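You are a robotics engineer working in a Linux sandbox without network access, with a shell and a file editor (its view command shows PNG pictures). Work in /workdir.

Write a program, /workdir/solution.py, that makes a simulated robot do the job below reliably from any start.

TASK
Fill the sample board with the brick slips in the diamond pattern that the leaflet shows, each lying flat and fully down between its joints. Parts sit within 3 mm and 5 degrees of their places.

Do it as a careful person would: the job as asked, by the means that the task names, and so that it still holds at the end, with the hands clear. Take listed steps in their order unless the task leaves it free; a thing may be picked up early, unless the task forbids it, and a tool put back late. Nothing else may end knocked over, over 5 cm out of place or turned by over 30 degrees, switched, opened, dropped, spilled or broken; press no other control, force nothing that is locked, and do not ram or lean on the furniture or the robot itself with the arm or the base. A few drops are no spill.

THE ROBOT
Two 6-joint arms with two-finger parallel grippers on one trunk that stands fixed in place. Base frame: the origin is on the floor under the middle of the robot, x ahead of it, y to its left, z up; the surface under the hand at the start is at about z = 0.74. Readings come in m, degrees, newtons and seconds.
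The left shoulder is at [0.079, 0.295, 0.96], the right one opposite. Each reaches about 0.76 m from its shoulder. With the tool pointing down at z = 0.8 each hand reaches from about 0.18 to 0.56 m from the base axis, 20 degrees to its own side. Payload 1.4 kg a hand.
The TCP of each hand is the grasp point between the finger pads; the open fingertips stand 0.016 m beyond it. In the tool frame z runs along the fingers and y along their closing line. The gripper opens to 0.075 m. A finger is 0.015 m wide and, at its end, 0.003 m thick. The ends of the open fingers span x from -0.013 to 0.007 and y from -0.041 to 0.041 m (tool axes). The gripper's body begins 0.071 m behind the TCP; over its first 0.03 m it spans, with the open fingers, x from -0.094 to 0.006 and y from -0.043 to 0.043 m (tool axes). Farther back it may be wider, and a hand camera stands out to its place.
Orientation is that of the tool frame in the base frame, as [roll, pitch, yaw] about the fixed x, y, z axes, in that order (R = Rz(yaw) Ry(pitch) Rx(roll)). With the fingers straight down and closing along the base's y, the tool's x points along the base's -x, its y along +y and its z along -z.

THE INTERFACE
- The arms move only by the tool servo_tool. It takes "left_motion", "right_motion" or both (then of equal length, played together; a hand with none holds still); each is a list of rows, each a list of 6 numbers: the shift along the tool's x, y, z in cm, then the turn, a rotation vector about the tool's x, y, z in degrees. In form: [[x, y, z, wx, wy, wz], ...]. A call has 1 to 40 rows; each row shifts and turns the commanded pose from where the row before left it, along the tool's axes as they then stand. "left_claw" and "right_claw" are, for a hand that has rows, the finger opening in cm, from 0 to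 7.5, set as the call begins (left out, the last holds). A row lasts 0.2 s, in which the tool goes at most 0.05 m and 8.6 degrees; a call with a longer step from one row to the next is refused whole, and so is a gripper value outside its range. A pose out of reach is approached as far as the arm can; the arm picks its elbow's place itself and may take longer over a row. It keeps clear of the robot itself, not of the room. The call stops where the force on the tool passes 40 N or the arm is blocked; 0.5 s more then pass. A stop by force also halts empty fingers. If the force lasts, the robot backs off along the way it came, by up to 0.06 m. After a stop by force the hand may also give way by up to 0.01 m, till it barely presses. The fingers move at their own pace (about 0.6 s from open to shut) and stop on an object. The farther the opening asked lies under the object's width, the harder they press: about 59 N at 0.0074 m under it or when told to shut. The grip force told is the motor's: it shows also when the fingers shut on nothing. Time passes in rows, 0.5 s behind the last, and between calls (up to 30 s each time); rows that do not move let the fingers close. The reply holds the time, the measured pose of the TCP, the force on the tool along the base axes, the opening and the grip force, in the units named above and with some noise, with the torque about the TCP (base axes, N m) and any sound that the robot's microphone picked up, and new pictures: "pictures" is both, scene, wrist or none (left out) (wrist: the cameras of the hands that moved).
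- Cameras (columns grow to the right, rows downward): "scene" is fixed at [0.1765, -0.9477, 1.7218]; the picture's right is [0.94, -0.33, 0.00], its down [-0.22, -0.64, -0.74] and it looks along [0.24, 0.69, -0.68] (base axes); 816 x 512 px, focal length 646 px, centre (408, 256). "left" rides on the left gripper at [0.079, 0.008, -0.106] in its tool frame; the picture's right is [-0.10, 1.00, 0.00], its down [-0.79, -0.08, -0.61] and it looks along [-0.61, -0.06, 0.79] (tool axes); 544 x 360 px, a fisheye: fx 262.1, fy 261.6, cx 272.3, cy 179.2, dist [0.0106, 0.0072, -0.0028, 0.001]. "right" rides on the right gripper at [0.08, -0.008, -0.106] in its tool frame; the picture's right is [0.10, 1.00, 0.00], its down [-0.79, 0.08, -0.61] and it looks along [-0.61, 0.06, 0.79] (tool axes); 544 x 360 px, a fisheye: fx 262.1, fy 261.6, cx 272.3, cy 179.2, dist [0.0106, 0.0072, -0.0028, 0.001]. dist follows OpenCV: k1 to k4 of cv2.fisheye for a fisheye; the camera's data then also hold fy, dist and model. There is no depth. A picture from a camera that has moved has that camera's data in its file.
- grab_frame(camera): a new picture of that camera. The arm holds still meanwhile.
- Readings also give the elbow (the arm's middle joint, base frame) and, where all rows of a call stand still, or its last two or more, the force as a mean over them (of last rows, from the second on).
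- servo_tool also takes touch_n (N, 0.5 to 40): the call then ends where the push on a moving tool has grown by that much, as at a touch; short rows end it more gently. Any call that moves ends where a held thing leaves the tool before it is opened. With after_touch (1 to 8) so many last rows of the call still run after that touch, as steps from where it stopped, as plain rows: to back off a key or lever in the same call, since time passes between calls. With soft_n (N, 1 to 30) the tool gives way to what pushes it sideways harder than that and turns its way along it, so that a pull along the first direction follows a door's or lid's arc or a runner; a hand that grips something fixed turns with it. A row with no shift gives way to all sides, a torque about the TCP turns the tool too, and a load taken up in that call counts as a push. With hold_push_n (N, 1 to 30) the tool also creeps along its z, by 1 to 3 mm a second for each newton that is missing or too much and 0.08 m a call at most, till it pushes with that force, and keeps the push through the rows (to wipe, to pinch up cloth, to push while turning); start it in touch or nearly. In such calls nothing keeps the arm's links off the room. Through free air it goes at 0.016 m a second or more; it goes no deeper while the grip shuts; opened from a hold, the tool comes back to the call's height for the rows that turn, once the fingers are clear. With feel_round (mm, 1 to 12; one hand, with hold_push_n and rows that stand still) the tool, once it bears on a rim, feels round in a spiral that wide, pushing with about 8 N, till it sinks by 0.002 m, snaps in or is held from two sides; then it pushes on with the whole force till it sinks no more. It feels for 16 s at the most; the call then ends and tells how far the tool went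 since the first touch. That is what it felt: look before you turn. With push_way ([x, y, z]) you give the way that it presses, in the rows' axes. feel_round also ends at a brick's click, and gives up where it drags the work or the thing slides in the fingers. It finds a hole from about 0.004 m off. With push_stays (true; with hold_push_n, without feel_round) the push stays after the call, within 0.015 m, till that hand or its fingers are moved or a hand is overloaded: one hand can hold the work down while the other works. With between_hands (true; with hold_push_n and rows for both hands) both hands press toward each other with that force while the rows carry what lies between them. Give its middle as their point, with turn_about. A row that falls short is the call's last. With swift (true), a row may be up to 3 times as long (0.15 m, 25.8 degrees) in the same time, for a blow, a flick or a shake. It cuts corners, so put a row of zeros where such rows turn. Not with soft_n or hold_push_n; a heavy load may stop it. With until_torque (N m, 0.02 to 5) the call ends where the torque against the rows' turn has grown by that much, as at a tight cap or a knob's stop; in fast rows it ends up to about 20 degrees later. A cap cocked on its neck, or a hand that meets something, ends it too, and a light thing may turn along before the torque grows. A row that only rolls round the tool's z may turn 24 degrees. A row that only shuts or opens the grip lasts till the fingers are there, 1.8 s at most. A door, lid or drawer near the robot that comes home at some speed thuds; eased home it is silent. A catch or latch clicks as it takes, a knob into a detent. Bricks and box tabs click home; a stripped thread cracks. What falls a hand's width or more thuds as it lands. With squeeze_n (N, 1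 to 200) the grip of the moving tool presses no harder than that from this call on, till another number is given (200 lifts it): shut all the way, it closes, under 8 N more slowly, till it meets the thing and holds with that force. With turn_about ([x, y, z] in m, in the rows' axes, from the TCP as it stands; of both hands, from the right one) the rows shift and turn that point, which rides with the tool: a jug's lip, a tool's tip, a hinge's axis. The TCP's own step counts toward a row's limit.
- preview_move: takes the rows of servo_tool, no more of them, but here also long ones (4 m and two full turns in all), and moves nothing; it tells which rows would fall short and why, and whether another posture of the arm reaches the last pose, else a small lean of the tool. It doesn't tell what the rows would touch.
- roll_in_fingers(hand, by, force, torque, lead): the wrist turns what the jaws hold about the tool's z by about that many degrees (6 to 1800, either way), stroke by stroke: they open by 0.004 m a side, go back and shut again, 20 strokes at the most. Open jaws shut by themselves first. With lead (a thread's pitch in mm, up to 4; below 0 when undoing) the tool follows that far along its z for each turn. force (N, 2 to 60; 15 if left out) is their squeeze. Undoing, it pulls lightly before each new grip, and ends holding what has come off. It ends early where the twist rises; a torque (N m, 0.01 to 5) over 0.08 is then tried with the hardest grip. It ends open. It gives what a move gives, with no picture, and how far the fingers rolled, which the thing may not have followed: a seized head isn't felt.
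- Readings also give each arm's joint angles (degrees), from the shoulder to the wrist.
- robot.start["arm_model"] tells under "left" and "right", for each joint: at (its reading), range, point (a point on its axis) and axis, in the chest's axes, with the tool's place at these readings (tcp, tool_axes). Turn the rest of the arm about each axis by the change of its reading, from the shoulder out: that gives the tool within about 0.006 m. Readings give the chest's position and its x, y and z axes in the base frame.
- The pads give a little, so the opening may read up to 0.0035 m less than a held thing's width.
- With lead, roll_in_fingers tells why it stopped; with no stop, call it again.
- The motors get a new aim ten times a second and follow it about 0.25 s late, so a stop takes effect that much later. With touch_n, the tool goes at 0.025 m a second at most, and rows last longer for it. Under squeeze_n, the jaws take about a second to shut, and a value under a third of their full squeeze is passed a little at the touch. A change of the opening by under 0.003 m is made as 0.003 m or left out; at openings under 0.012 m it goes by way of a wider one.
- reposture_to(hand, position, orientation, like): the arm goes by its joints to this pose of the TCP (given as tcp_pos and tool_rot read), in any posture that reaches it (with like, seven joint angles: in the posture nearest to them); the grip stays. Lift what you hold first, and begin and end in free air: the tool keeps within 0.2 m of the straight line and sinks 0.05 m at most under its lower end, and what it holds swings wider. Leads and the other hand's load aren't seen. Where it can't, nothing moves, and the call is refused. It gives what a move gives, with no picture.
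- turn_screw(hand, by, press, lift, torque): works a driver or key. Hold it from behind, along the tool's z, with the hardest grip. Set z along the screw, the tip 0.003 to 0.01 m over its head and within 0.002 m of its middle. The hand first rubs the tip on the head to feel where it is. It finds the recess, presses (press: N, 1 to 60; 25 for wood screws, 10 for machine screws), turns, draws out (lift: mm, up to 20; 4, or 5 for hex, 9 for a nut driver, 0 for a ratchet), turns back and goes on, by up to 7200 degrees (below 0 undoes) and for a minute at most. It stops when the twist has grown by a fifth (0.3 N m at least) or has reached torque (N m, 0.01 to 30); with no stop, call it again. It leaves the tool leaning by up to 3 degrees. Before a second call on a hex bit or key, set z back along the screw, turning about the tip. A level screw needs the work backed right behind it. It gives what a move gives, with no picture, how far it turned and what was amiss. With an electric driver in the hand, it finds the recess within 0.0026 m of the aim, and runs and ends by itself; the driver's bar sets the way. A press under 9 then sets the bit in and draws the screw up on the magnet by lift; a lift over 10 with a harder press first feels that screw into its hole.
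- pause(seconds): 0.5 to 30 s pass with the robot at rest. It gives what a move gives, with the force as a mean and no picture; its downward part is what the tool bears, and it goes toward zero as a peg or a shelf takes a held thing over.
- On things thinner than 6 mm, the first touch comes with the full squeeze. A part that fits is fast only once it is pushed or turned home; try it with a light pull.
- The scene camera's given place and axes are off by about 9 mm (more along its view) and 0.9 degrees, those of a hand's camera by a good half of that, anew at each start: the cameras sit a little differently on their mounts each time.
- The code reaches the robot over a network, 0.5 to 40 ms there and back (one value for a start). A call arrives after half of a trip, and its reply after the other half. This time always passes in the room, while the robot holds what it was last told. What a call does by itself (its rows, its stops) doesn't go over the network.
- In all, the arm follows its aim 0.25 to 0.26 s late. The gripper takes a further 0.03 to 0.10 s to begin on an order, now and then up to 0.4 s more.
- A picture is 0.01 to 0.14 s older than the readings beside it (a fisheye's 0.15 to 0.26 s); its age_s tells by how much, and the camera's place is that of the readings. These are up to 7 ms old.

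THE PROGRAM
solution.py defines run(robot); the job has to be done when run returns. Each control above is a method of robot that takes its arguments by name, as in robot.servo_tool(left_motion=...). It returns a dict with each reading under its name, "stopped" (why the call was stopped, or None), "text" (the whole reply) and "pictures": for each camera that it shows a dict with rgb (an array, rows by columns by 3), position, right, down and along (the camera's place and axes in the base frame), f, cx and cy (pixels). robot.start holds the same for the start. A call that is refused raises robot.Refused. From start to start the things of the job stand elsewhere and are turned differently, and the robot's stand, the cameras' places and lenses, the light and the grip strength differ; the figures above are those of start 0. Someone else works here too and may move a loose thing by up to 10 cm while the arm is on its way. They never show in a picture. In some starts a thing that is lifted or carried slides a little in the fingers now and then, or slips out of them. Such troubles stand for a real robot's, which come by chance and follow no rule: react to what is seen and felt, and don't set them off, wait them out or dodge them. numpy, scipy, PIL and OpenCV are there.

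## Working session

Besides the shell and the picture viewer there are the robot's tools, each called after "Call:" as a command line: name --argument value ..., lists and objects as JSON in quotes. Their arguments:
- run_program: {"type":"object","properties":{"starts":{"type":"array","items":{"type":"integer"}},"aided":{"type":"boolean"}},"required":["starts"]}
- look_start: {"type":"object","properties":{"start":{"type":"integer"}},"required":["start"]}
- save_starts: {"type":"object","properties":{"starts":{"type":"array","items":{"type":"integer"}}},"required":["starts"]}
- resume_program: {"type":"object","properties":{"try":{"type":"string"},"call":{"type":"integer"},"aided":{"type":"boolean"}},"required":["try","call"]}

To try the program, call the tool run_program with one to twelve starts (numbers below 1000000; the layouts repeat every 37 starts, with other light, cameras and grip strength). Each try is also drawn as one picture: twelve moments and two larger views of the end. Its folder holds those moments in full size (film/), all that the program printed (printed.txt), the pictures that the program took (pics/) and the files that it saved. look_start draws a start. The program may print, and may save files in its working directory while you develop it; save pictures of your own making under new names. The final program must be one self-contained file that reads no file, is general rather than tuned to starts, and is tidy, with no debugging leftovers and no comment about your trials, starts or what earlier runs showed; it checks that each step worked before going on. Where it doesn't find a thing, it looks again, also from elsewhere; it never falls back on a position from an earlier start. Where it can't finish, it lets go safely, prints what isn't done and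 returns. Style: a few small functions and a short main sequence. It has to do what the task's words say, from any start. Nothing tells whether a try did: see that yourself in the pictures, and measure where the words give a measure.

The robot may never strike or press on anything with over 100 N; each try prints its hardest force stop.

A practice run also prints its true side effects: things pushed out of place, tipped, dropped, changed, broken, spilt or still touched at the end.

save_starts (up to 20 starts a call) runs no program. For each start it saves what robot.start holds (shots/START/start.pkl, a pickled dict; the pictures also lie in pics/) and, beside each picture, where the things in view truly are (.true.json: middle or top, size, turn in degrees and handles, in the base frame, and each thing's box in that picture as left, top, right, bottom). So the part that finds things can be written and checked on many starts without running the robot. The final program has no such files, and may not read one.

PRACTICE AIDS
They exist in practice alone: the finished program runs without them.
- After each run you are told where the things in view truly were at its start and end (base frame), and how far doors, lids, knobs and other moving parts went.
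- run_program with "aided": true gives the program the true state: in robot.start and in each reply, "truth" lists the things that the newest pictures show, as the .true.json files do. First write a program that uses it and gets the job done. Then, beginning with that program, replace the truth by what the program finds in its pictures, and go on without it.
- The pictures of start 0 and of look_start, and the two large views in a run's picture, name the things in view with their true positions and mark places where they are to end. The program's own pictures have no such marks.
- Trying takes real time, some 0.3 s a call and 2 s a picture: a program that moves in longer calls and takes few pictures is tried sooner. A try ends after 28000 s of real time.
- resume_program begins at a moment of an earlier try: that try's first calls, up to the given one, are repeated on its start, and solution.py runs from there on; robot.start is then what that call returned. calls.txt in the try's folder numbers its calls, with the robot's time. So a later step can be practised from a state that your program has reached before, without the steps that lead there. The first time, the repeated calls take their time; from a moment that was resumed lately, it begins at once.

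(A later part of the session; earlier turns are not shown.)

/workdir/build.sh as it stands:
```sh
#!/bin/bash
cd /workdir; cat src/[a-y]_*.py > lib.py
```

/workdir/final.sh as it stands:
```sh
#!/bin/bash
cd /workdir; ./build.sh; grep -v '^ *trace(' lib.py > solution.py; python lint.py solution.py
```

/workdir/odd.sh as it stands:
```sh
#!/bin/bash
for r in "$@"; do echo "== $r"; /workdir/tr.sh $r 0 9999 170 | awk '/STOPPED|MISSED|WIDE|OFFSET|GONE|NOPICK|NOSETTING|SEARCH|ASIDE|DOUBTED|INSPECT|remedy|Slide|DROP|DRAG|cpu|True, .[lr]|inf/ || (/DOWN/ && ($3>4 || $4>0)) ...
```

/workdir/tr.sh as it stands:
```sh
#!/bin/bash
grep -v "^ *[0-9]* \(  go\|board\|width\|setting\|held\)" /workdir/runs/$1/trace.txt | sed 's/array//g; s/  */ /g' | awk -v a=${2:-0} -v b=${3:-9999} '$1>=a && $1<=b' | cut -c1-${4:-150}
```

```bash
cd /workdir && ./odd.sh 044_start61 044_start208 044_start245 044_start123; cat runs/044_start61/printed.txt; grep -h " held " runs/044_*/trace.txt | awk '{print $4}' | sort -n | head -20 | tr '\n' ' '
```

```text
== 044_start61
 86 STOPPED stopped in row 9 (left hand): the held thing left the tool; the commanded pose is now the measured one []
 87 GONE
257 CHOSE grey 3 3.287 ('Slide', False, 'right', ([-121.6, -261.2, -13.3, -0. , 0.1, 74.3]))
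257 ASIDE
259 CHOSE grey 3 3.287 ('Slide', False, 'right', ([-119. , -259.9, -12.9, 0. , -0.2, 74.1]))
264 DRAG [ 2.8 2.5 1.2 -0.4 0.4 0.2] [54.4 1.6 -0.5] [ 58. 0. 0.] [-4.3, 0.0, 9.2]
288 DOWN 5.288 0 [ 0.1 0. 0. ]
291 CHOSE grey 3 5.016 ('Slide', False, 'left', ([242. , 262.3, -14. , -0.1, -0.1, 66. ]))
291 ASIDE
294 CHOSE grey 3 5.323 ('Slide', False, 'left', ([241.6, 260.3, -13.2, -0.2, -0.2, 65.7]))
299 DRAG [ 0.8 -3.2 1.8 0.1 -0.1 -0.2] [-22.9 57.1 -1.3] [-24.9 60.1 0. ] [4.1, -3.9, 10.3]
304 ASIDE
373 CHOSE yellow 4 6.592 ('Slide', False, 'left', ([-109.8, 265.9, -13.8, 0.4, 0.4, 82.6]))
373 ASIDE
375 CHOSE yellow 4 6.705 ('Slide', False, 'left', ([-108.2, 264.8, -12.8, 0.1, -0.1, 82.7]))
380 DRAG [-6.9 0.4 -0.5 -0.5 -2.1 -0.1] [64.7 -1. -1.3] [ 58. 0. 0.] [-5.2, -0.2, 8.1]
407 CHOSE red 4 5.787 ('Slide', False, 'right', ([-119.2, -426.5, -12.5, -0.1, 0.6, 103.4]))
407 ASIDE
410 CHOSE red 4 5.787 ('Slide', False, 'right', ([-116.9, -424.1, -11.4, -0.1, 0.1, 103.7]))
415 DRAG [-7.2 1.1 -0.6 -0. -1.8 -0.2] [64.2 -3.6 -1.3] [ 58. 0. 0.] [-6.2, 0.1, 8.6]
440 CHOSE red 4 6.645 ('Slide', False, 'left', ([-140.4, 425.7, -13.8, 0.1, 0.6, 73.8]))
440 ASIDE
443 SEARCH
480 CHOSE red 4 6.223 ('Slide', False, 'left', ([-133.9, 425.1, -12.5, -0.2, 0.3, 74.1]))
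480 ASIDE
483 CHOSE red 4 6.364 ('Slide', False, 'left', ([-136.1, 425.9, -14. , -0.3, -0.1, 73.4]))
488 DRAG [-15.3 -12.6 -3.5 -0.9 -1.9 -0.3] [73.6 24.5 -0.6] [ 53.6 22.2 0. ] [-6.0, -1.7, 9.0]
514 INSPECT
528 cpu 291.123
== 044_start208
 38 STOPPED stopped in row 7 (left hand): the held thing left the tool; the commanded pose is now the measured one []
 39 GONE
 62 DOWN 4.075 0 [ 0. -0. 0.]
254 CHOSE grey 3 3.837 ('Slide', False, 'right', ([-143. , -279.8, -13.1, -0.3, -0. , 94.7]))
254 ASIDE
256 CHOSE grey 3 3.837 ('Slide', False, 'right', ([-137.8, -275.7, -12.8, 0.1, -0.1, 94.2]))
261 DRAG [-2.2 6.9 -0.4 -1.6 -0.6 -0.1] [69. 6. -1.3] [ 65. 0. 0.] [-6.1, -0.5, 9.6]
287 SEARCH
324 CHOSE grey 3 7.727 ('Slide', False, 'left', ([232. , 134.9, -11.3, -0. , -0.1, 87.7]))
324 ASIDE
326 CHOSE grey 3 7.629 ('Slide', False, 'left', ([231.8, 134.7, -12. , -0.3, 0.3, 87.3]))
331 DRAG [ 7.2 -3.6 4.1 0.8 1.3 -0.8] [-24.6 67.4 -5.2] [-24.9 60.1 0. ] [1.7, -4.9, 9.3]
334 CHOSE grey 3 5.272 ('Slide', False, 'left', ([218.8, 196. , -12.1, -0. , -0. , 87.6]))
340 DRAG [ 7.9 0.4 2.9 0.2 2.3 -0.8] [ 2. 72.7 -2.7] [ 0. 65. 0.] [2.4, -4.4, 7.9]
343 CHOSE grey 3 4.402 ('Slide', False, 'left', ([230.4, 261.6, -12. , -0.1, 0. , 86.7]))
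348 DRAG [-2.8 7.1 1.4 -1.8 -1.1 -0.2] [-2.6 65. -2.2] [ 0. 58. 0.] [-2.4, -4.0, 7.4]
361 STOPPED stopped in row 9 (left hand): the held thing left the tool; the commanded pose is now the measured one []
362 GONE
439 CHOSE yellow 4 9.613 ('Slide', False, 'left', ([-145.7, 266.5, -13. , 0.1, 0.2, 87.3]))
439 ASIDE
442 CHOSE yellow 4 9.503 ('Slide', False, 'left', ([-147.6, 265.1, -13.5, 0.2, 0.6, 87.8]))
444 STOPPED None ["left hand out of reach, approached as far as the arm can: row 2 (row 2: the arm would meet the robot's body; short by 0.015 m and 1.0 degrees)"]
448 DRAG [-6.1 0.5 -1.5 0.2 -1.2 -0.2] [65.9 26.1 -2.2] [ 60.1 24.9 0. ] [-5.0, -1.3, 8.0]
470 DOWN 8.317 0 [ 1. 0. 0.]
483 CHOSE red 4 5.448 ('Slide', False, 'right', ([-124.4, -425.1, -12. , 0.6, 0.6, 109.8]))
483 ASIDE
486 CHOSE red 4 5.448 ('Slide', False, 'right', ([-124.7, -423.7, -11.9, 0.3, -0.3, 110.8]))
491 DRAG [-16. 5.8 -0.7 -1.1 -3.8 -0.5] [74.7 -1.3 -3.5] [ 58. 0. 0.] [-3.8, 0.4, 6.6]
517 CHOSE red 4 9.235 ('Slide', False, 'right', ([ 247.1, -207. , -12.3, -0. , -0.3, 68.4]))
517 ASIDE
519 CHOSE red 4 8.838 ('Slide', False, 'right', ([ 245.7, -206.6, -13.1, -0.2, -0.2, 68.6]))
524 DRAG [ 2.9 -0.7 5.2 0.3 0.5 0.3] [-56.5 -26.9 -4.4] [-60.1 -24.9 0. ] [4.4, 3.0, 7.5]
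527 CHOSE red 4 6.477 ('Slide', False, 'right', ([ 200.8, -227.4, -12.8, -0.3, -0.1, 68.1]))
532 DRAG [ 2. -0.2 4.7 0. 0.4 0.7] [-58.1 -26.5 -4.5] [-60.1 -24.9 0. ] [5.0, 3.1, 9.0]
560 INSPECT
572 cpu 352.247
== 044_start245
241 SEARCH
278 CHOSE grey 3 3.927 ('Slide', False, 'right', ([-137.8, -276.7, -12.9, -0.5, -0.6, 94.4]))
278 ASIDE
281 CHOSE grey 3 3.927 ('Slide', False, 'right', ([-137.7, -275.3, -13.2, -0.2, 0.1, 94.3]))
286 DRAG [-0.7 4.4 0.9 -1.4 -0.6 -0.1] [65.9 4.4 -1. ] [ 65. 0. 0.] [-4.1, 0.1, 9.5]
312 CHOSE grey 3 7.651 ('Slide', False, 'left', ([232. , 136.8, -12.8, 0.1, -0.1, 87.7]))
312 ASIDE
315 CHOSE grey 3 7.648 ('Slide', False, 'left', ([232. , 134.8, -12.7, -0.4, 0.1, 87.5]))
320 DRAG [ 5.6 -2.4 4.9 0.5 2. -0.8] [-23.6 65.6 -5.4] [-24.9 60.1 0. ] [3.1, -4.3, 7.4]
323 CHOSE grey 3 5.270 ('Slide', False, 'left', ([219.3, 196.2, -11.1, -0.2, 0.2, 88.7]))
328 DRAG [ 8.4 -2.4 4.5 0.1 2.5 -0.8] [-0.1 73.5 -5. ] [ 0. 65. 0.] [1.3, -3.4, 7.2]
331 CHOSE grey 3 4.371 ('Slide', False, 'left', ([230.7, 264.4, -11.8, -0.2, 0. , 88.7]))
336 DRAG [-7.5 0.4 4.5 -0.2 -1. -0.9] [-0.6 65.5 -4.5] [ 0. 58. 0.] [1.1, -4.4, 10.0]
411 CHOSE yellow 4 9.215 ('Slide', False, 'left', ([-145.3, 267.1, -12.3, 0. , 0.3, 87.7]))
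411 ASIDE
414 CHOSE yellow 4 9.608 ('Slide', False, 'left', ([-148.5, 266.8, -12.2, 0.4, 0.8, 87.9]))
420 DRAG [-7.8 -0.9 -2. -0.4 -1.6 -0. ] [67.6 25.1 -2.8] [ 60.1 24.9 0. ] [-3.7, -0.9, 9.4]
446 CHOSE red 4 5.385 ('Slide', False, 'right', ([-125. , -427.6, -11.8, -0.3, 1. , 110.8]))
446 ASIDE
449 CHOSE red 4 5.385 ('Slide', False, 'right', ([-126. , -424.5, -12.5, 0.4, -0.2, 111.3]))
454 DRAG [ 5.3 -2.5 3.2 -0. 1.5 0.3] [51.6 0.3 -1.7] [ 58. 0. 0.] [-5.6, -1.0, 9.8]
465 STOPPED stopped in row 6 (right hand): the held thing left the tool; the commanded pose is now the measured one []
466 GONE
493 CHOSE red 4 9.277 ('Slide', False, 'right', ([ 247.6, -206.7, -11.8, -0.1, 0.1, 68.6]))
493 ASIDE
495 CHOSE red 4 8.859 ('Slide', False, 'right', ([ 246.2, -207.2, -12.4, -0.3, -0.2, 68.4]))
500 DRAG [ 0.2 0.8 4. 0.5 0.4 0.6] [-59.1 -24.8 -4. ] [-60.1 -24.9 0. ] [4.7, 3.1, 6.7]
503 CHOSE red 4 6.084 ('Slide', False, 'right', ([ 196.4, -227.1, -11.9, -0.1, -0.3, 68.5]))
508 DRAG [-0. -1.1 4.7 0.7 0.6 -0.1] [-57.9 -24.3 -4.3] [-60.1 -24.9 0. ] [3.8, 3.7, 8.6]
521 STOPPED stopped in row 6 (right hand): the held thing left the tool; the commanded pose is now the measured one []
521 NOSETTING False
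551 INSPECT
563 cpu 372.299
== 044_start123
276 DOWN 4.561 0 [-0.1 0.1 0. ]
279 CHOSE grey 3 4.897 ('Slide', False, 'left', ([216.1, 245.5, -13.8, 0.1, -0.2, 93.3]))
279 ASIDE
282 CHOSE grey 3 4.897 ('Slide', False, 'left', ([215. , 245.1, -12.3, -0. , 0.4, 92.1]))
287 DRAG [ 2.7 -0.3 4.7 0.3 0.1 0.1] [-62.5 -2.5 -4.1] [-65. 0. 0.] [5.2, -0.2, 7.2]
437 INSPECT
451 cpu 112.582
in in in in in 0.549 0.618 0.652 0.657 0.735 0.743 0.765 0.779 0.783 0.788 0.792 0.794 0.794 0.794 0.797 
```

View /workdir/runs/044_start208/film.png

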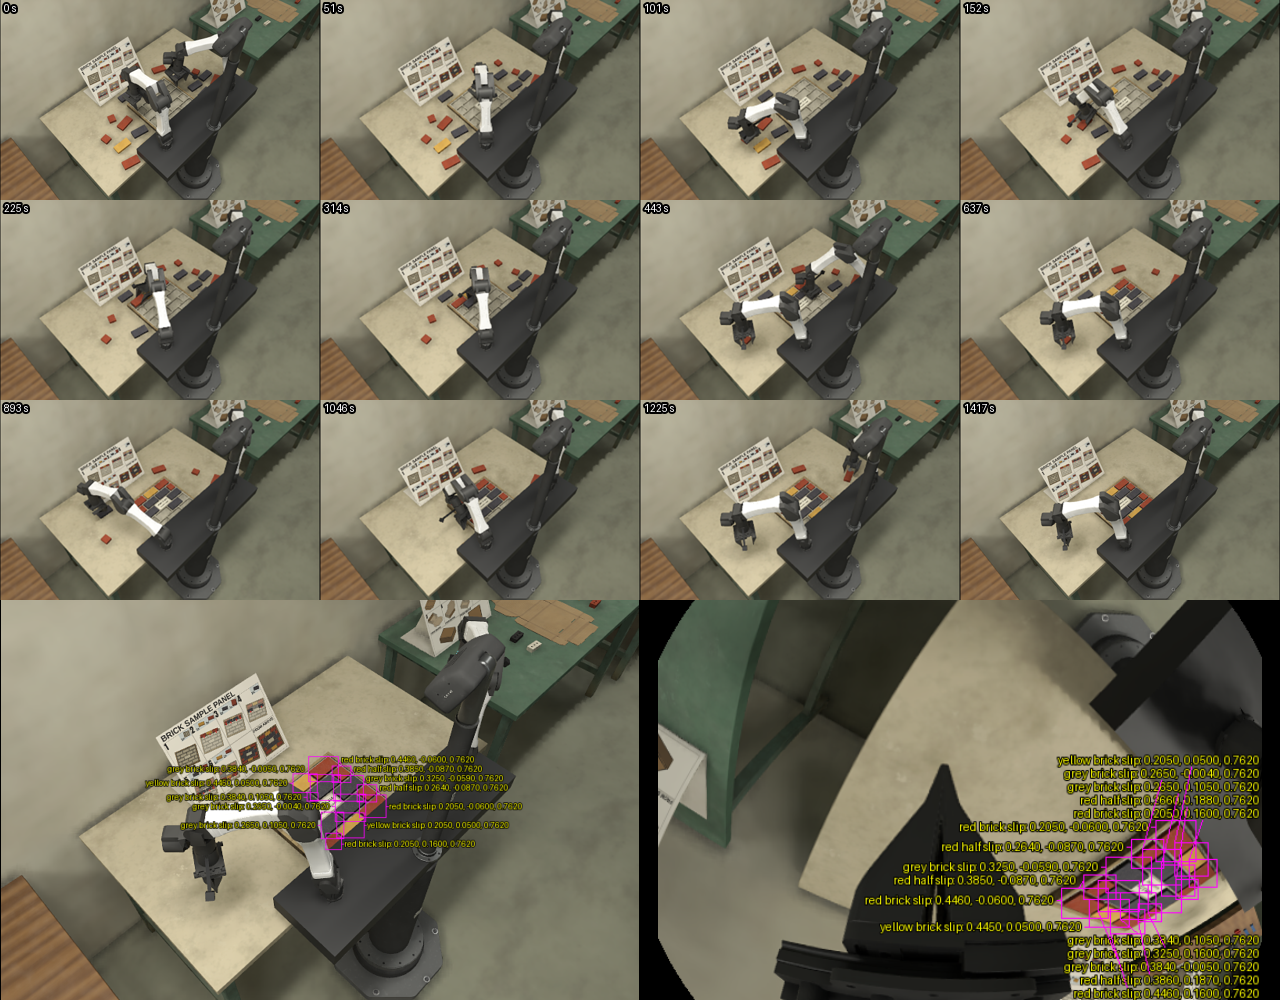

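```bash
cd /workdir && cp -r src src_v7 && ./final.sh; wc -l solution.py; grep -n "trace\|m6(" solution.py; cp solution.py final_v2.py; python -m pyflakes solution.py 2>&1 | head; cat lint.py; ls v | grep -i leaf; ls v | wc -l
```

```text
1494 lines
1493 solution.py
52:    return np.r_[pose[:3, 3], axis * np.arctan2(sine, (np.trace(r) - 1) / 2) / max(sine, 1e-12)]
70:    return np.linalg.norm(between[:3, 3]) < distance and np.trace(between[:3, :3]) > 1 + 2 * np.cos(degrees * DEG)
python3.13: No module named pyflakes
import ast,sys,builtins
src=open(sys.argv[1]).read();t=ast.parse(src)
for i,l in enumerate(src.split('\n'),1):
    if len(l)>120 or l!=l.rstrip():print('long',i,len(l),l.strip()[:60])
loads={n.id for n in ast.walk(t) if isinstance(n,ast.Name) and isinstance(n.ctx,ast.Load)}|{n.attr for n in ast.walk(t) if isinstance(n,ast.Attribute) and isinstance(n.ctx,ast.Load)}
defs=set(dir(builtins))
for n in ast.walk(t):
    if isinstance(n,(ast.FunctionDef,ast.ClassDef)):
        defs.add(n.name)
        if n.name not in loads and n.name not in('run','__init__'):print('unused def',n.name)
    if isinstance(n,ast.Name) and isinstance(n.ctx,ast.Store):defs.add(n.id)
    if isinstance(n,ast.arg):defs.add(n.arg)
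    if isinstance(n,ast.alias):defs.add(n.asname or n.name)
    if isinstance(n,ast.ExceptHandler):defs.add(n.name)
    if isinstance(n,ast.Attribute) and isinstance(n.ctx,ast.Store) and n.attr not in loads:print('unused attr',n.attr)
    if isinstance(n,ast.FunctionDef):
        L={m.id for m in ast.walk(n) if isinstance(m,ast.Name) and isinstance(m.ctx,ast.Load)}
        for m in ast.walk(n):
            name=m.id if isinstance(m,ast.Name) and isinstance(m.ctx,ast.Store) else m.arg if isinstance(m,ast.arg) else None
            if name and name not in L and name not in('_','self'):print('unused local',n.name,name)
        if n.end_lineno-n.lineno>24:print('big',n.name,n.end_lineno-n.lineno+1)
for n in t.body:
    if isinstance(n,ast.Assign):
        for m in ast.walk(n):
            if isinstance(m,ast.Name) and isinstance(m.ctx,ast.Store) and m.id not in loads:print('unused global',m.id)
for n in ast.walk(t):
    if isinstance(n,ast.Name) and n.id not in defs:print('undefined',n.id,n.lineno)
print(len(src.split('\n')),'lines')
10
```

```bash
cd /workdir && sed -n '/^# -* the job/,$p' solution.py | grep -n -A3 -B3 "for pocket in doubted:"; grep -n "#" solution.py | grep -v "# ----"
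```

```text
277-                    self.visit(arm, hand, 0)
278-                    passed = self.confirm(arm, doubted)
279-                    doubted = [other for other in doubted if other not in passed]
280:        for pocket in doubted:
281-            pocket.filled = False
282:        for pocket in doubted:
283-            self.gaze(self.arms[int(pocket.middle[1] < 0)], pocket.middle)
284-
285-
83:# Points on edges, the way along each, and the way across it: to its brighter side or, where it has a hue,
84:# to the side that shows this hue. A crease shows it on both sides.
86:# A fitted pose, its covariance, and which of the edge points were found in the picture.
281:# The board's frame lies at the middle of the label, level with the joints' tops, x away from the robot.
282:# A slip's frame lies at its middle, x along its course, z through its face.
285:JOINT_TOP, JOINT_FOOT = 0.0025, 0.0045      # half widths of a joint, above and below its chamfer
290:# A slip's tint against the board's (log of red over green, and of green over blue), how far that may stray,
291:# and a blend of red, green and blue that is high on the slip and nought on the board.
435:        # An elbow that is nearly straight follows quick moves only late.
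455:TABLE = -0.022                              # the table's height in the board's frame
545:    if held.kind == "grey":                 # in the hand's shadow it is too dark to show its tinge of blue
700:BOARD_GUESS = np.array([0.4, 0.0, 0.74 - TABLE])    # where to look first: on the table, within both arms' reach
701:# What may be off, and what changes from look to look: six joints, the camera's mount, the board's pose.
705:# How far each joint trails its command, and how much farther for each metre that the arm is stretched out.
707:STIFFNESS = np.array([80, 80, 80, 10, 10, 10])      # N m for each radian that a joint gives way
708:MOST_GIVE = 0.08                            # an arm that trails its command by much more counts as blocked
711:# The plate that the robot is built on, which may overhang the table, and the room that the hand leaves round it.
726:        self.failed = []                    # poses of the hand from which a move has not worked
845:            if not self.in_step and tries:      # refused, as it is very near the robot's body: step away from that
899:            # The fingertips creep on what they drag, so the stroke is brisk.
959:# A slip to carry: how it lies in the hand, the hand's pose and opening to take it, and where it is to lie.
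961:# A slip to slide with the shut fingertips: the hand's pose on its face or, to push it, beside it, and the way to go.
964:LABEL = frame(EZ * FULL[2], EZ * 90 * DEG)  # where a slip is passed from one grip to another
965:NUDGE = 0.018                               # a slip this near its pocket is slid into it
966:SLIDING = (0.02, 22)                        # a slide makes do with less rise and a straighter elbow than a pick
967:NEAREST, WIDEST = -0.15, 0.52               # slips are slid no nearer to the table's edges than this
970:# All the room that the leaflet's easel may take up behind the board.
1198:STROKE = 0.065                              # a slip is slid no farther than this before it is looked at again
1207:        # The loose slips, those in the last picture, and those that don't show from where the hand starts for them.
```

Call:
run_program --starts '[26,27,28,29,30,31]' --aided false

```text
start 26: the program ran to its end; ended at 1033 s after 448 calls; force stops 0; side effects: none; picture: runs/045_start26/film.png
truly, at the start (base frame, m): red brick slip middle [0.666, -0.349, 0.75], turned -27.0 degrees; yellow brick slip middle [0.393, 0.307, 0.75], turned -93.0 degrees; red brick slip middle [0.286, -0.531, 0.75], turned -96.0 degrees; red half slip middle [0.672, -0.448, 0.75], turned -91.0 degrees; grey brick slip middle [0.393, 0.159, 0.75], turned -89.0 degrees; grey brick slip middle [0.396, -0.379, 0.75], turned -90.0 degrees; red half slip middle [0.565, 0.317, 0.75], turned -86.0 degrees; grey brick slip middle [0.38, -0.523, 0.75], turned -90.0 degrees; grey brick slip middle [0.479, -0.38, 0.75], turned -75.0 degrees; red half slip middle [0.466, -0.521, 0.75], turned -85.0 degrees; grey brick slip middle [0.578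, 0.181, 0.75], turned -90.0 degrees; grey brick slip middle [0.264, -0.363, 0.75], turned -93.0 degrees; red half slip middle [0.479, 0.302, 0.75], turned -118.0 degrees; red brick slip middle [0.467, 0.163, 0.75], turned -85.0 degrees; yellow brick slip middle [0.281, 0.169, 0.75], turned -106.0 degrees; red brick slip middle [0.284, 0.321, 0.75], turned -125.0 degrees
truly, at the end (base frame, m): red brick slip middle [0.304, 0.01, 0.762], turned 90.0 degrees; yellow brick slip middle [0.305, -0.101, 0.762], turned -90.0 degrees; red brick slip middle [0.546, -0.21, 0.762], turned -90.0 degrees; red half slip middle [0.365, 0.037, 0.762], turned -90.0 degrees; grey brick slip middle [0.365, -0.045, 0.762], turned -90.0 degrees; grey brick slip middle [0.485, -0.045, 0.762], turned 90.0 degrees; red half slip middle [0.484, 0.038, 0.762], turned -90.0 degrees; grey brick slip middle [0.425, -0.21, 0.762], turned -90.0 degrees; grey brick slip middle [0.485, -0.155, 0.762], turned -90.0 degrees; red half slip middle [0.486, -0.237, 0.762], turned -90.0 degrees; grey brick slip middle [0.425, 0.01, 0.762], turned 90.0 degrees; grey brick slip middle [0.365, -0.155, 0.762], turned 89.0 degrees; red half slip middle [0.365, -0.238, 0.762], turned 91.0 degrees; red brick slip middle [0.546, 0.01, 0.762], turned -90.0 degrees; yellow brick slip middle [0.546, -0.099, 0.762], turned -90.0 degrees; red brick slip middle [0.304, -0.209, 0.762], turned 90.0 degrees

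start 27: the program ran to its end; ended at 1238 s after 497 calls; force stops 0; side effects: none; picture: runs/045_start27/film.png
truly, at the start (base frame, m): red brick slip middle [0.669, -0.261, 0.75], turned -116.0 degrees; yellow brick slip middle [0.451, 0.445, 0.75], turned -89.0 degrees; red brick slip middle [0.334, -0.4, 0.75], turned -112.0 degrees; red half slip middle [0.676, -0.39, 0.75], turned -71.0 degrees; grey brick slip middle [0.429, 0.261, 0.75], turned -96.0 degrees; grey brick slip middle [0.44, -0.278, 0.75], turned -103.0 degrees; red half slip middle [0.662, 0.399, 0.75], turned -119.0 degrees; grey brick slip middle [0.454, -0.41, 0.75], turned -97.0 degrees; grey brick slip middle [0.534, -0.255, 0.75], turned -79.0 degrees; red half slip middle [0.531, -0.39, 0.75], turned 175.0 degrees; grey brick slip middle [0.649, 0.282, 0.75], turned -96.0 degrees; grey brick slip middle [0.326, -0.257, 0.75], turned -110.0 degrees; red half slip middle [0.527, 0.393, 0.75], turned -93.0 degrees; red brick slip middle [0.532, 0.281, 0.75], turned 77.0 degrees; yellow brick slip middle [0.341, 0.268, 0.75], turned -80.0 degrees; red brick slip middle [0.38, 0.418, 0.75], turned -87.0 degrees
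truly, at the end (base frame, m): red brick slip middle [0.356, 0.111, 0.762], turned -90.0 degrees; yellow brick slip middle [0.596, 0.0, 0.762], turned 90.0 degrees; red brick slip middle [0.596, -0.109, 0.762], turned -90.0 degrees; red half slip middle [0.415, 0.137, 0.762], turned -90.0 degrees; grey brick slip middle [0.534, 0.054, 0.762], turned 90.0 degrees; grey brick slip middle [0.476, 0.11, 0.762], turned -90.0 degrees; red half slip middle [0.415, -0.137, 0.762], turned -89.0 degrees; grey brick slip middle [0.475, -0.109, 0.762], turned 90.0 degrees; grey brick slip middle [0.535, -0.054, 0.762], turned 90.0 degrees; red half slip middle [0.535, -0.137, 0.762], turned -91.0 degrees; grey brick slip middle [0.416, 0.055, 0.762], turned -90.0 degrees; grey brick slip middle [0.415, -0.055, 0.762], turned -90.0 degrees; red half slip middle [0.536, 0.137, 0.762], turned 90.0 degrees; red brick slip middle [0.596, 0.109, 0.762], turned -90.0 degrees; yellow brick slip middle [0.355, -0.001, 0.762], turned -90.0 degrees; red brick slip middle [0.355, -0.111, 0.762], turned 90.0 degrees

start 28: the program ran to its end; ended at 880 s after 449 calls; force stops 0; side effects: none; picture: runs/045_start28/film.png
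truly, at the start (base frame, m): red brick slip middle [0.5, -0.213, 0.75], turned -88.0 degrees; yellow brick slip middle [0.347, 0.453, 0.75], turned -87.0 degrees; red brick slip middle [0.22, -0.379, 0.75], turned -104.0 degrees; red half slip middle [0.586, -0.303, 0.75], turned -124.0 degrees; grey brick slip middle [0.328, 0.322, 0.75], turned -96.0 degrees; grey brick slip middle [0.329, -0.209, 0.75], turned -98.0 degrees; red half slip middle [0.533, 0.445, 0.75], turned -100.0 degrees; grey brick slip middle [0.338, -0.36, 0.75], turned -100.0 degrees; grey brick slip middle [0.43, -0.203, 0.75], turned -88.0 degrees; red half slip middle [0.448, -0.319, 0.75], turned -152.0 degrees; grey brick slip middle [0.505, 0.309, 0.75], turned -74.0 degrees; grey brick slip middle [0.242, -0.237, 0.75], turned -88.0 degrees; red half slip middle [0.437, 0.432, 0.75], turned -83.0 degrees; red brick slip middle [0.41, 0.335, 0.75], turned 94.0 degrees; yellow brick slip middle [0.216, 0.313, 0.75], turned -80.0 degrees; red brick slip middle [0.224, 0.487, 0.75], turned -70.0 degrees
truly, at the end (base frame, m): red brick slip middle [0.495, -0.06, 0.762], turned 90.0 degrees; yellow brick slip middle [0.496, 0.05, 0.762], turned -90.0 degrees; red brick slip middle [0.254, 0.159, 0.762], turned -90.0 degrees; red half slip middle [0.435, -0.088, 0.762], turned -90.0 degrees; grey brick slip middle [0.376, 0.16, 0.762], turned -90.0 degrees; grey brick slip middle [0.315, -0.004, 0.762], turned -90.0 degrees; red half slip middle [0.435, 0.187, 0.762], turned 90.0 degrees; grey brick slip middle [0.375, -0.059, 0.762], turned 90.0 degrees; grey brick slip middle [0.434, -0.004, 0.762], turned 90.0 degrees; red half slip middle [0.316, -0.087, 0.762], turned -90.0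 degrees; grey brick slip middle [0.435, 0.105, 0.762], turned -90.0 degrees; grey brick slip middle [0.315, 0.105, 0.762], turned 90.0 degrees; red half slip middle [0.316, 0.187, 0.762], turned -90.0 degrees; red brick slip middle [0.495, 0.16, 0.762], turned 90.0 degrees; yellow brick slip middle [0.254, 0.05, 0.762], turned -90.0 degrees; red brick slip middle [0.255, -0.06, 0.762], turned -90.0 degrees

start 29: the program ran to its end; ended at 1044 s after 429 calls; force stops 0; side effects: none; picture: runs/045_start29/film.png
truly, at the start (base frame, m): red brick slip middle [0.646, -0.325, 0.75], turned -102.0 degrees; yellow brick slip middle [0.439, 0.37, 0.75], turned -100.0 degrees; red brick slip middle [0.337, -0.487, 0.75], turned -71.0 degrees; red half slip middle [0.609, -0.462, 0.75], turned -107.0 degrees; grey brick slip middle [0.431, 0.205, 0.75], turned -84.0 degrees; grey brick slip middle [0.443, -0.321, 0.75], turned -100.0 degrees; red half slip middle [0.647, 0.342, 0.75], turned -108.0 degrees; grey brick slip middle [0.434, -0.463, 0.75], turned -70.0 degrees; grey brick slip middle [0.56, -0.313, 0.75], turned -101.0 degrees; red half slip middle [0.523, -0.463, 0.75], turned -95.0 degrees; grey brick slip middle [0.594, 0.21, 0.75], turned -90.0 degrees; grey brick slip middle [0.313, -0.299, 0.75], turned -89.0 degrees; red half slip middle [0.536, 0.333, 0.75], turned -86.0 degrees; red brick slip middle [0.519, 0.234, 0.75], turned -89.0 degrees; yellow brick slip middle [0.306, 0.209, 0.75], turned -93.0 degrees; red brick slip middle [0.355, 0.352, 0.75], turned -96.0 degrees
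truly, at the end (base frame, m): red brick slip middle [0.355, 0.061, 0.762], turned 90.0 degrees; yellow brick slip middle [0.354, -0.05, 0.762], turned -90.0 degrees; red brick slip middle [0.596, -0.159, 0.762], turned -90.0 degrees; red half slip middle [0.414, -0.187, 0.762], turned -90.0 degrees; grey brick slip middle [0.475, 0.06, 0.762], turned -90.0 degrees; grey brick slip middle [0.535, 0.005, 0.762], turned 90.0 degrees; red half slip middle [0.415, 0.087, 0.762], turned -90.0 degrees; grey brick slip middle [0.474, -0.16, 0.762], turned -90.0 degrees; grey brick slip middle [0.535, -0.106, 0.762], turned -90.0 degrees; red half slip middle [0.535, -0.188, 0.762], turned -90.0 degrees; grey brick slip middle [0.414, 0.005, 0.762], turned 90.0 degrees; grey brick slip middle [0.415, -0.104, 0.762], turned 90.0 degrees; red half slip middle [0.534, 0.088, 0.762], turned 90.0 degrees; red brick slip middle [0.595, 0.06, 0.762], turned 90.0 degrees; yellow brick slip middle [0.595, -0.049, 0.762], turned -90.0 degrees; red brick slip middle [0.355, -0.16, 0.762], turned 90.0 degrees

start 30: the program ran to its end; ended at 964 s after 458 calls; force stops 0; side effects: none; picture: runs/045_start30/film.png
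truly, at the start (base frame, m): red brick slip middle [0.546, -0.247, 0.75], turned -88.0 degrees; yellow brick slip middle [0.336, 0.429, 0.75], turned -82.0 degrees; red brick slip middle [0.206, -0.403, 0.75], turned -87.0 degrees; red half slip middle [0.503, -0.404, 0.75], turned -107.0 degrees; grey brick slip middle [0.327, 0.248, 0.75], turned -94.0 degrees; grey brick slip middle [0.35, -0.278, 0.75], turned -92.0 degrees; red half slip middle [0.498, 0.411, 0.75], turned -70.0 degrees; grey brick slip middle [0.288, -0.427, 0.75], turned -88.0 degrees; grey brick slip middle [0.459, -0.262, 0.75], turned -109.0 degrees; red half slip middle [0.365, -0.377, 0.75], turned -113.0 degrees; grey brick slip middle [0.55, 0.265, 0.75], turned -89.0 degrees; grey brick slip middle [0.217, -0.261, 0.75], turned -102.0 degrees; red half slip middle [0.409, 0.393, 0.75], turned -87.0 degrees; red brick slip middle [0.453, 0.258, 0.75], turned -83.0 degrees; yellow brick slip middle [0.233, 0.251, 0.75], turned -76.0 degrees; red brick slip middle [0.205, 0.404, 0.75], turned -89.0 degrees
truly, at the end (base frame, m): red brick slip middle [0.495, -0.109, 0.762], turned 90.0 degrees; yellow brick slip middle [0.495, 0.0, 0.762], turned 90.0 degrees; red brick slip middle [0.254, 0.11, 0.762], turned 90.0 degrees; red half slip middle [0.435, -0.137, 0.762], turned 90.0 degrees; grey brick slip middle [0.435, 0.055, 0.762], turned -90.0 degrees; grey brick slip middle [0.374, -0.109, 0.762], turned 90.0 degrees; red half slip middle [0.434, 0.137, 0.762], turned -90.0 degrees; grey brick slip middle [0.315, -0.054, 0.762], turned 90.0 degrees; grey brick slip middle [0.435, -0.054, 0.762], turned -90.0 degrees; red half slip middle [0.315, -0.137, 0.762], turned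 90.0 degrees; grey brick slip middle [0.376, 0.11, 0.762], turned 90.0 degrees; grey brick slip middle [0.315, 0.055, 0.762], turned -90.0 degrees; red half slip middle [0.316, 0.137, 0.762], turned -90.0 degrees; red brick slip middle [0.496, 0.11, 0.762], turned -90.0 degrees; yellow brick slip middle [0.254, 0.0, 0.762], turned -90.0 degrees; red brick slip middle [0.255, -0.11, 0.762], turned -90.0 degrees

start 31: the program ran to its end; ended at 991 s after 474 calls; force stops 0; side effects: none; picture: runs/045_start31/film.png
truly, at the start (base frame, m): red brick slip middle [0.519, -0.314, 0.75], turned -92.0 degrees; yellow brick slip middle [0.352, 0.353, 0.75], turned -90.0 degrees; red brick slip middle [0.24, -0.482, 0.75], turned -103.0 degrees; red half slip middle [0.609, -0.366, 0.75], turned -61.0 degrees; grey brick slip middle [0.34, 0.207, 0.75], turned -98.0 degrees; grey brick slip middle [0.344, -0.3, 0.75], turned -96.0 degrees; red half slip middle [0.604, 0.324, 0.75], turned -107.0 degrees; grey brick slip middle [0.337, -0.452, 0.75], turned -91.0 degrees; grey brick slip middle [0.43, -0.326, 0.75], turned -86.0 degrees; red half slip middle [0.444, -0.468, 0.75], turned -4.0 degrees; grey brick slip middle [0.517, 0.231, 0.75], turned -102.0 degrees; grey brick slip middle [0.235, -0.331, 0.75], turned -116.0 degrees; red half slip middle [0.501, 0.354, 0.75], turned -95.0 degrees; red brick slip middle [0.424, 0.202, 0.75], turned -89.0 degrees; yellow brick slip middle [0.243, 0.2, 0.75], turned -79.0 degrees; red brick slip middle [0.24, 0.335, 0.75], turned -104.0 degrees
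truly, at the end (base frame, m): red brick slip middle [0.496, -0.16, 0.762], turned -90.0 degrees; yellow brick slip middle [0.254, -0.051, 0.762], turned -90.0 degrees; red brick slip middle [0.254, -0.159, 0.762], turned 90.0 degrees; red half slip middle [0.315, 0.088, 0.762], turned 90.0 degrees; grey brick slip middle [0.375, 0.06, 0.762], turned -89.0 degrees; grey brick slip middle [0.374, -0.16, 0.762], turned -90.0 degrees; red half slip middle [0.315, -0.187, 0.762], turned 90.0 degrees; grey brick slip middle [0.315, -0.105, 0.762], turned 90.0 degrees; grey brick slip middle [0.435, -0.104, 0.762], turned 90.0 degrees; red half slip middle [0.436, -0.187, 0.762], turned -90.0 degrees; grey brick slip middle [0.435, 0.005, 0.762], turned -90.0 degrees; grey brick slip middle [0.315, 0.005, 0.762], turned -90.0 degrees; red half slip middle [0.435, 0.088, 0.762], turned -89.0 degrees; red brick slip middle [0.496, 0.06, 0.762], turned -90.0 degrees; yellow brick slip middle [0.496, -0.05, 0.762], turned -90.0 degrees; red brick slip middle [0.255, 0.06, 0.762], turned 90.0 degrees
```

Call:
run_program --starts '[32,33,34,35,36]' --aided false

```text
start 32: the program ran to its end; ended at 973 s after 460 calls; force stops 0; side effects: none; picture: runs/046_start32/film.png
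truly, at the start (base frame, m): red brick slip middle [0.573, -0.164, 0.75], turned -102.0 degrees; yellow brick slip middle [0.353, 0.505, 0.75], turned -97.0 degrees; red brick slip middle [0.241, -0.285, 0.75], turned -75.0 degrees; red half slip middle [0.494, -0.277, 0.75], turned 162.0 degrees; grey brick slip middle [0.338, 0.365, 0.75], turned -90.0 degrees; grey brick slip middle [0.34, -0.172, 0.75], turned -90.0 degrees; red half slip middle [0.53, 0.498, 0.75], turned -76.0 degrees; grey brick slip middle [0.333, -0.344, 0.75], turned -79.0 degrees; grey brick slip middle [0.465, -0.156, 0.75], turned -112.0 degrees; red half slip middle [0.42, -0.306, 0.75], turned -81.0 degrees; grey brick slip middle [0.556, 0.358, 0.75], turned -78.0 degrees; grey brick slip middle [0.231, -0.16, 0.75], turned -101.0 degrees; red half slip middle [0.426, 0.47, 0.75], turned 6.0 degrees; red brick slip middle [0.427, 0.363, 0.75], turned -97.0 degrees; yellow brick slip middle [0.222, 0.374, 0.75], turned -103.0 degrees; red brick slip middle [0.256, 0.53, 0.75], turned -78.0 degrees
truly, at the end (base frame, m): red brick slip middle [0.255, 0.211, 0.762], turned -90.0 degrees; yellow brick slip middle [0.496, 0.1, 0.762], turned 90.0 degrees; red brick slip middle [0.496, 0.21, 0.762], turned 90.0 degrees; red half slip middle [0.435, -0.037, 0.762], turned -90.0 degrees; grey brick slip middle [0.435, 0.155, 0.762], turned -90.0 degrees; grey brick slip middle [0.376, -0.009, 0.762], turned -90.0 degrees; red half slip middle [0.434, 0.238, 0.762], turned -90.0 degrees; grey brick slip middle [0.315, 0.045, 0.762], turned 90.0 degrees; grey brick slip middle [0.436, 0.046, 0.762], turned -90.0 degrees; red half slip middle [0.314, 0.237, 0.762], turned 90.0 degrees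; grey brick slip middle [0.374, 0.21, 0.762], turned 90.0 degrees; grey brick slip middle [0.315, 0.155, 0.762], turned -90.0 degrees; red half slip middle [0.315, -0.038, 0.762], turned -90.0 degrees; red brick slip middle [0.255, -0.009, 0.762], turned -90.0 degrees; yellow brick slip middle [0.256, 0.101, 0.762], turned 90.0 degrees; red brick slip middle [0.495, -0.01, 0.762], turned 90.0 degrees

start 33: the program ran to its end; ended at 999 s after 459 calls; force stops 0; side effects: none; picture: runs/046_start33/film.png
truly, at the start (base frame, m): red brick slip middle [0.644, -0.306, 0.75], turned -119.0 degrees; yellow brick slip middle [0.375, 0.382, 0.75], turned -94.0 degrees; red brick slip middle [0.296, -0.447, 0.75], turned -103.0 degrees; red half slip middle [0.6, -0.426, 0.75], turned -89.0 degrees; grey brick slip middle [0.389, 0.251, 0.75], turned -73.0 degrees; grey brick slip middle [0.397, -0.321, 0.75], turned -96.0 degrees; red half slip middle [0.599, 0.321, 0.75], turned -117.0 degrees; grey brick slip middle [0.381, -0.446, 0.75], turned -78.0 degrees; grey brick slip middle [0.551, -0.3, 0.75], turned -98.0 degrees; red half slip middle [0.498, -0.434, 0.75], turned 73.0 degrees; grey brick slip middle [0.586, 0.199, 0.75], turned 135.0 degrees; grey brick slip middle [0.293, -0.303, 0.75], turned -92.0 degrees; red half slip middle [0.445, 0.361, 0.75], turned -93.0 degrees; red brick slip middle [0.479, 0.196, 0.75], turned -91.0 degrees; yellow brick slip middle [0.297, 0.209, 0.75], turned -85.0 degrees; red brick slip middle [0.291, 0.373, 0.75], turned -79.0 degrees
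truly, at the end (base frame, m): red brick slip middle [0.304, 0.06, 0.762], turned -90.0 degrees; yellow brick slip middle [0.305, -0.051, 0.762], turned -90.0 degrees; red brick slip middle [0.546, -0.161, 0.762], turned -90.0 degrees; red half slip middle [0.364, -0.187, 0.762], turned -90.0 degrees; grey brick slip middle [0.484, 0.005, 0.762], turned -90.0 degrees; grey brick slip middle [0.424, -0.16, 0.762], turned -90.0 degrees; red half slip middle [0.364, 0.087, 0.762], turned -90.0 degrees; grey brick slip middle [0.426, 0.06, 0.762], turned 90.0 degrees; grey brick slip middle [0.485, -0.104, 0.762], turned 90.0 degrees; red half slip middle [0.485, -0.187, 0.762], turned 90.0 degrees; grey brick slip middle [0.365, 0.005, 0.762], turned 89.0 degrees; grey brick slip middle [0.364, -0.104, 0.762], turned 90.0 degrees; red half slip middle [0.484, 0.087, 0.762], turned -90.0 degrees; red brick slip middle [0.545, 0.059, 0.762], turned 90.0 degrees; yellow brick slip middle [0.546, -0.05, 0.762], turned -90.0 degrees; red brick slip middle [0.304, -0.16, 0.762], turned -90.0 degrees

start 34: the program ran to its end; ended at 867 s after 422 calls; force stops 0; side effects: none; picture: runs/046_start34/film.png
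truly, at the start (base frame, m): red brick slip middle [0.51, -0.333, 0.75], turned -83.0 degrees; yellow brick slip middle [0.353, 0.349, 0.75], turned -88.0 degrees; red brick slip middle [0.243, -0.437, 0.75], turned -83.0 degrees; red half slip middle [0.51, -0.445, 0.75], turned -125.0 degrees; grey brick slip middle [0.348, 0.228, 0.75], turned -90.0 degrees; grey brick slip middle [0.338, -0.31, 0.75], turned -81.0 degrees; red half slip middle [0.537, 0.357, 0.75], turned -104.0 degrees; grey brick slip middle [0.335, -0.451, 0.75], turned -97.0 degrees; grey brick slip middle [0.432, -0.327, 0.75], turned -83.0 degrees; red half slip middle [0.41, -0.421, 0.75], turned -89.0 degrees; grey brick slip middle [0.594, 0.2, 0.75], turned -102.0 degrees; grey brick slip middle [0.219, -0.305, 0.75], turned -85.0 degrees; red half slip middle [0.435, 0.364, 0.75], turned -89.0 degrees; red brick slip middle [0.463, 0.225, 0.75], turned -81.0 degrees; yellow brick slip middle [0.217, 0.222, 0.75], turned -96.0 degrees; red brick slip middle [0.227, 0.371, 0.75], turned -101.0 degrees
truly, at the end (base frame, m): red brick slip middle [0.495, -0.16, 0.762], turned -90.0 degrees; yellow brick slip middle [0.495, -0.051, 0.762], turned 90.0 degrees; red brick slip middle [0.254, -0.159, 0.762], turned 90.0 degrees; red half slip middle [0.436, -0.188, 0.762], turned -90.0 degrees; grey brick slip middle [0.435, 0.005, 0.762], turned -90.0 degrees; grey brick slip middle [0.374, -0.159, 0.762], turned -90.0 degrees; red half slip middle [0.436, 0.087, 0.762], turned -90.0 degrees; grey brick slip middle [0.374, 0.059, 0.762], turned 90.0 degrees; grey brick slip middle [0.434, -0.106, 0.762], turned 90.0 degrees; red half slip middle [0.316, -0.187, 0.762], turned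 -90.0 degrees; grey brick slip middle [0.316, 0.005, 0.762], turned -90.0 degrees; grey brick slip middle [0.315, -0.105, 0.762], turned 90.0 degrees; red half slip middle [0.315, 0.087, 0.762], turned -90.0 degrees; red brick slip middle [0.496, 0.059, 0.762], turned -90.0 degrees; yellow brick slip middle [0.254, -0.05, 0.762], turned -90.0 degrees; red brick slip middle [0.255, 0.06, 0.762], turned 90.0 degrees

start 35: the program ran to its end; ended at 2281 s after 1157 calls; force stops 3, the hardest at 40 N; side effects: none; picture: runs/046_start35/film.png
truly, at the start (base frame, m): red brick slip middle [0.505, -0.322, 0.75], turned -84.0 degrees; yellow brick slip middle [0.345, 0.377, 0.75], turned -100.0 degrees; red brick slip middle [0.238, -0.471, 0.75], turned -92.0 degrees; red half slip middle [0.506, -0.465, 0.75], turned -89.0 degrees; grey brick slip middle [0.333, 0.239, 0.75], turned -97.0 degrees; grey brick slip middle [0.331, -0.308, 0.75], turned -84.0 degrees; red half slip middle [0.519, 0.342, 0.75], turned -87.0 degrees; grey brick slip middle [0.335, -0.439, 0.75], turned -81.0 degrees; grey brick slip middle [0.416, -0.312, 0.75], turned -85.0 degrees; red half slip middle [0.428, -0.424, 0.75], turned -54.0 degrees; grey brick slip middle [0.565, 0.217, 0.75], turned -106.0 degrees; grey brick slip middle [0.257, -0.321, 0.75], turned -93.0 degrees; red half slip middle [0.43, 0.321, 0.75], turned -112.0 degrees; red brick slip middle [0.444, 0.211, 0.75], turned -106.0 degrees; yellow brick slip middle [0.249, 0.223, 0.75], turned -77.0 degrees; red brick slip middle [0.262, 0.389, 0.75], turned -85.0 degrees
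truly, at the end (base frame, m): red brick slip middle [0.495, -0.159, 0.762], turned -90.0 degrees; yellow brick slip middle [0.495, -0.051, 0.762], turned 90.0 degrees; red brick slip middle [0.254, -0.16, 0.762], turned 90.0 degrees; red half slip middle [0.434, -0.187, 0.762], turned -90.0 degrees; grey brick slip middle [0.435, 0.004, 0.762], turned -90.0 degrees; grey brick slip middle [0.315, -0.105, 0.762], turned 91.0 degrees; red half slip middle [0.434, 0.087, 0.762], turned -90.0 degrees; grey brick slip middle [0.434, -0.106, 0.762], turned 90.0 degrees; grey brick slip middle [0.375, 0.06, 0.762], turned 90.0 degrees; red half slip middle [0.315, -0.187, 0.762], turned -90.0 degrees; grey brick slip middle [0.376, -0.16, 0.762], turned 90.0 degrees; grey brick slip middle [0.315, 0.005, 0.762], turned 90.0 degrees; red half slip middle [0.315, 0.087, 0.762], turned 90.0 degrees; red brick slip middle [0.494, 0.059, 0.762], turned -90.0 degrees; yellow brick slip middle [0.255, -0.051, 0.762], turned -90.0 degrees; red brick slip middle [0.255, 0.06, 0.762], turned -90.0 degrees

start 36: the program ran to its end; ended at 902 s after 445 calls; force stops 0; side effects: none; picture: runs/046_start36/film.png
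truly, at the start (base frame, m): red brick slip middle [0.495, -0.204, 0.75], turned -88.0 degrees; yellow brick slip middle [0.329, 0.466, 0.75], turned -86.0 degrees; red brick slip middle [0.229, -0.369, 0.75], turned -78.0 degrees; red half slip middle [0.516, -0.304, 0.75], turned -95.0 degrees; grey brick slip middle [0.328, 0.306, 0.75], turned -92.0 degrees; grey brick slip middle [0.341, -0.203, 0.75], turned -83.0 degrees; red half slip middle [0.511, 0.419, 0.75], turned -88.0 degrees; grey brick slip middle [0.328, -0.372, 0.75], turned -103.0 degrees; grey brick slip middle [0.422, -0.21, 0.75], turned -83.0 degrees; red half slip middle [0.409, -0.345, 0.75], turned -78.0 degrees; grey brick slip middle [0.527, 0.308, 0.75], turned 143.0 degrees; grey brick slip middle [0.255, -0.227, 0.75], turned -94.0 degrees; red half slip middle [0.421, 0.453, 0.75], turned -5.0 degrees; red brick slip middle [0.423, 0.311, 0.75], turned 101.0 degrees; yellow brick slip middle [0.231, 0.315, 0.75], turned -89.0 degrees; red brick slip middle [0.257, 0.461, 0.75], turned -88.0 degrees
truly, at the end (base frame, m): red brick slip middle [0.495, -0.06, 0.762], turned 90.0 degrees; yellow brick slip middle [0.496, 0.05, 0.762], turned 90.0 degrees; red brick slip middle [0.256, 0.16, 0.762], turned 90.0 degrees; red half slip middle [0.435, -0.087, 0.762], turned 90.0 degrees; grey brick slip middle [0.434, 0.104, 0.762], turned -90.0 degrees; grey brick slip middle [0.375, -0.06, 0.762], turned 91.0 degrees; red half slip middle [0.435, 0.187, 0.762], turned -90.0 degrees; grey brick slip middle [0.314, -0.004, 0.762], turned 90.0 degrees; grey brick slip middle [0.435, -0.005, 0.762], turned 90.0 degrees; red half slip middle [0.314, 0.188, 0.762], turned 90.0 degrees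; grey brick slip middle [0.376, 0.16, 0.762], turned 90.0 degrees; grey brick slip middle [0.315, 0.105, 0.762], turned -90.0 degrees; red half slip middle [0.316, -0.088, 0.762], turned -90.0 degrees; red brick slip middle [0.496, 0.16, 0.762], turned 90.0 degrees; yellow brick slip middle [0.256, 0.049, 0.762], turned -90.0 degrees; red brick slip middle [0.255, -0.06, 0.762], turned 90.0 degrees
```

```bash
cd /workdir; ls runs/045_start26; for d in runs/045_* runs/046_*; do echo "== $d"; cat $d/printed.txt; done; head -5 runs/045_start26/calls.txt | cut -c1-250
```

```text
calls.txt
film
film.png
pics
printed.txt
solution.py
== runs/045_start26
== runs/045_start27
== runs/045_start28
== runs/045_start29
== runs/045_start30
== runs/045_start31
== runs/046_start32
== runs/046_start33
== runs/046_start34
== runs/046_start35
== runs/046_start36
1 1.1 s reposture_to
2 2.0 s reposture_to
3 7.8 s servo_tool
4 7.8 s grab_frame
5 7.9 s grab_frame
```

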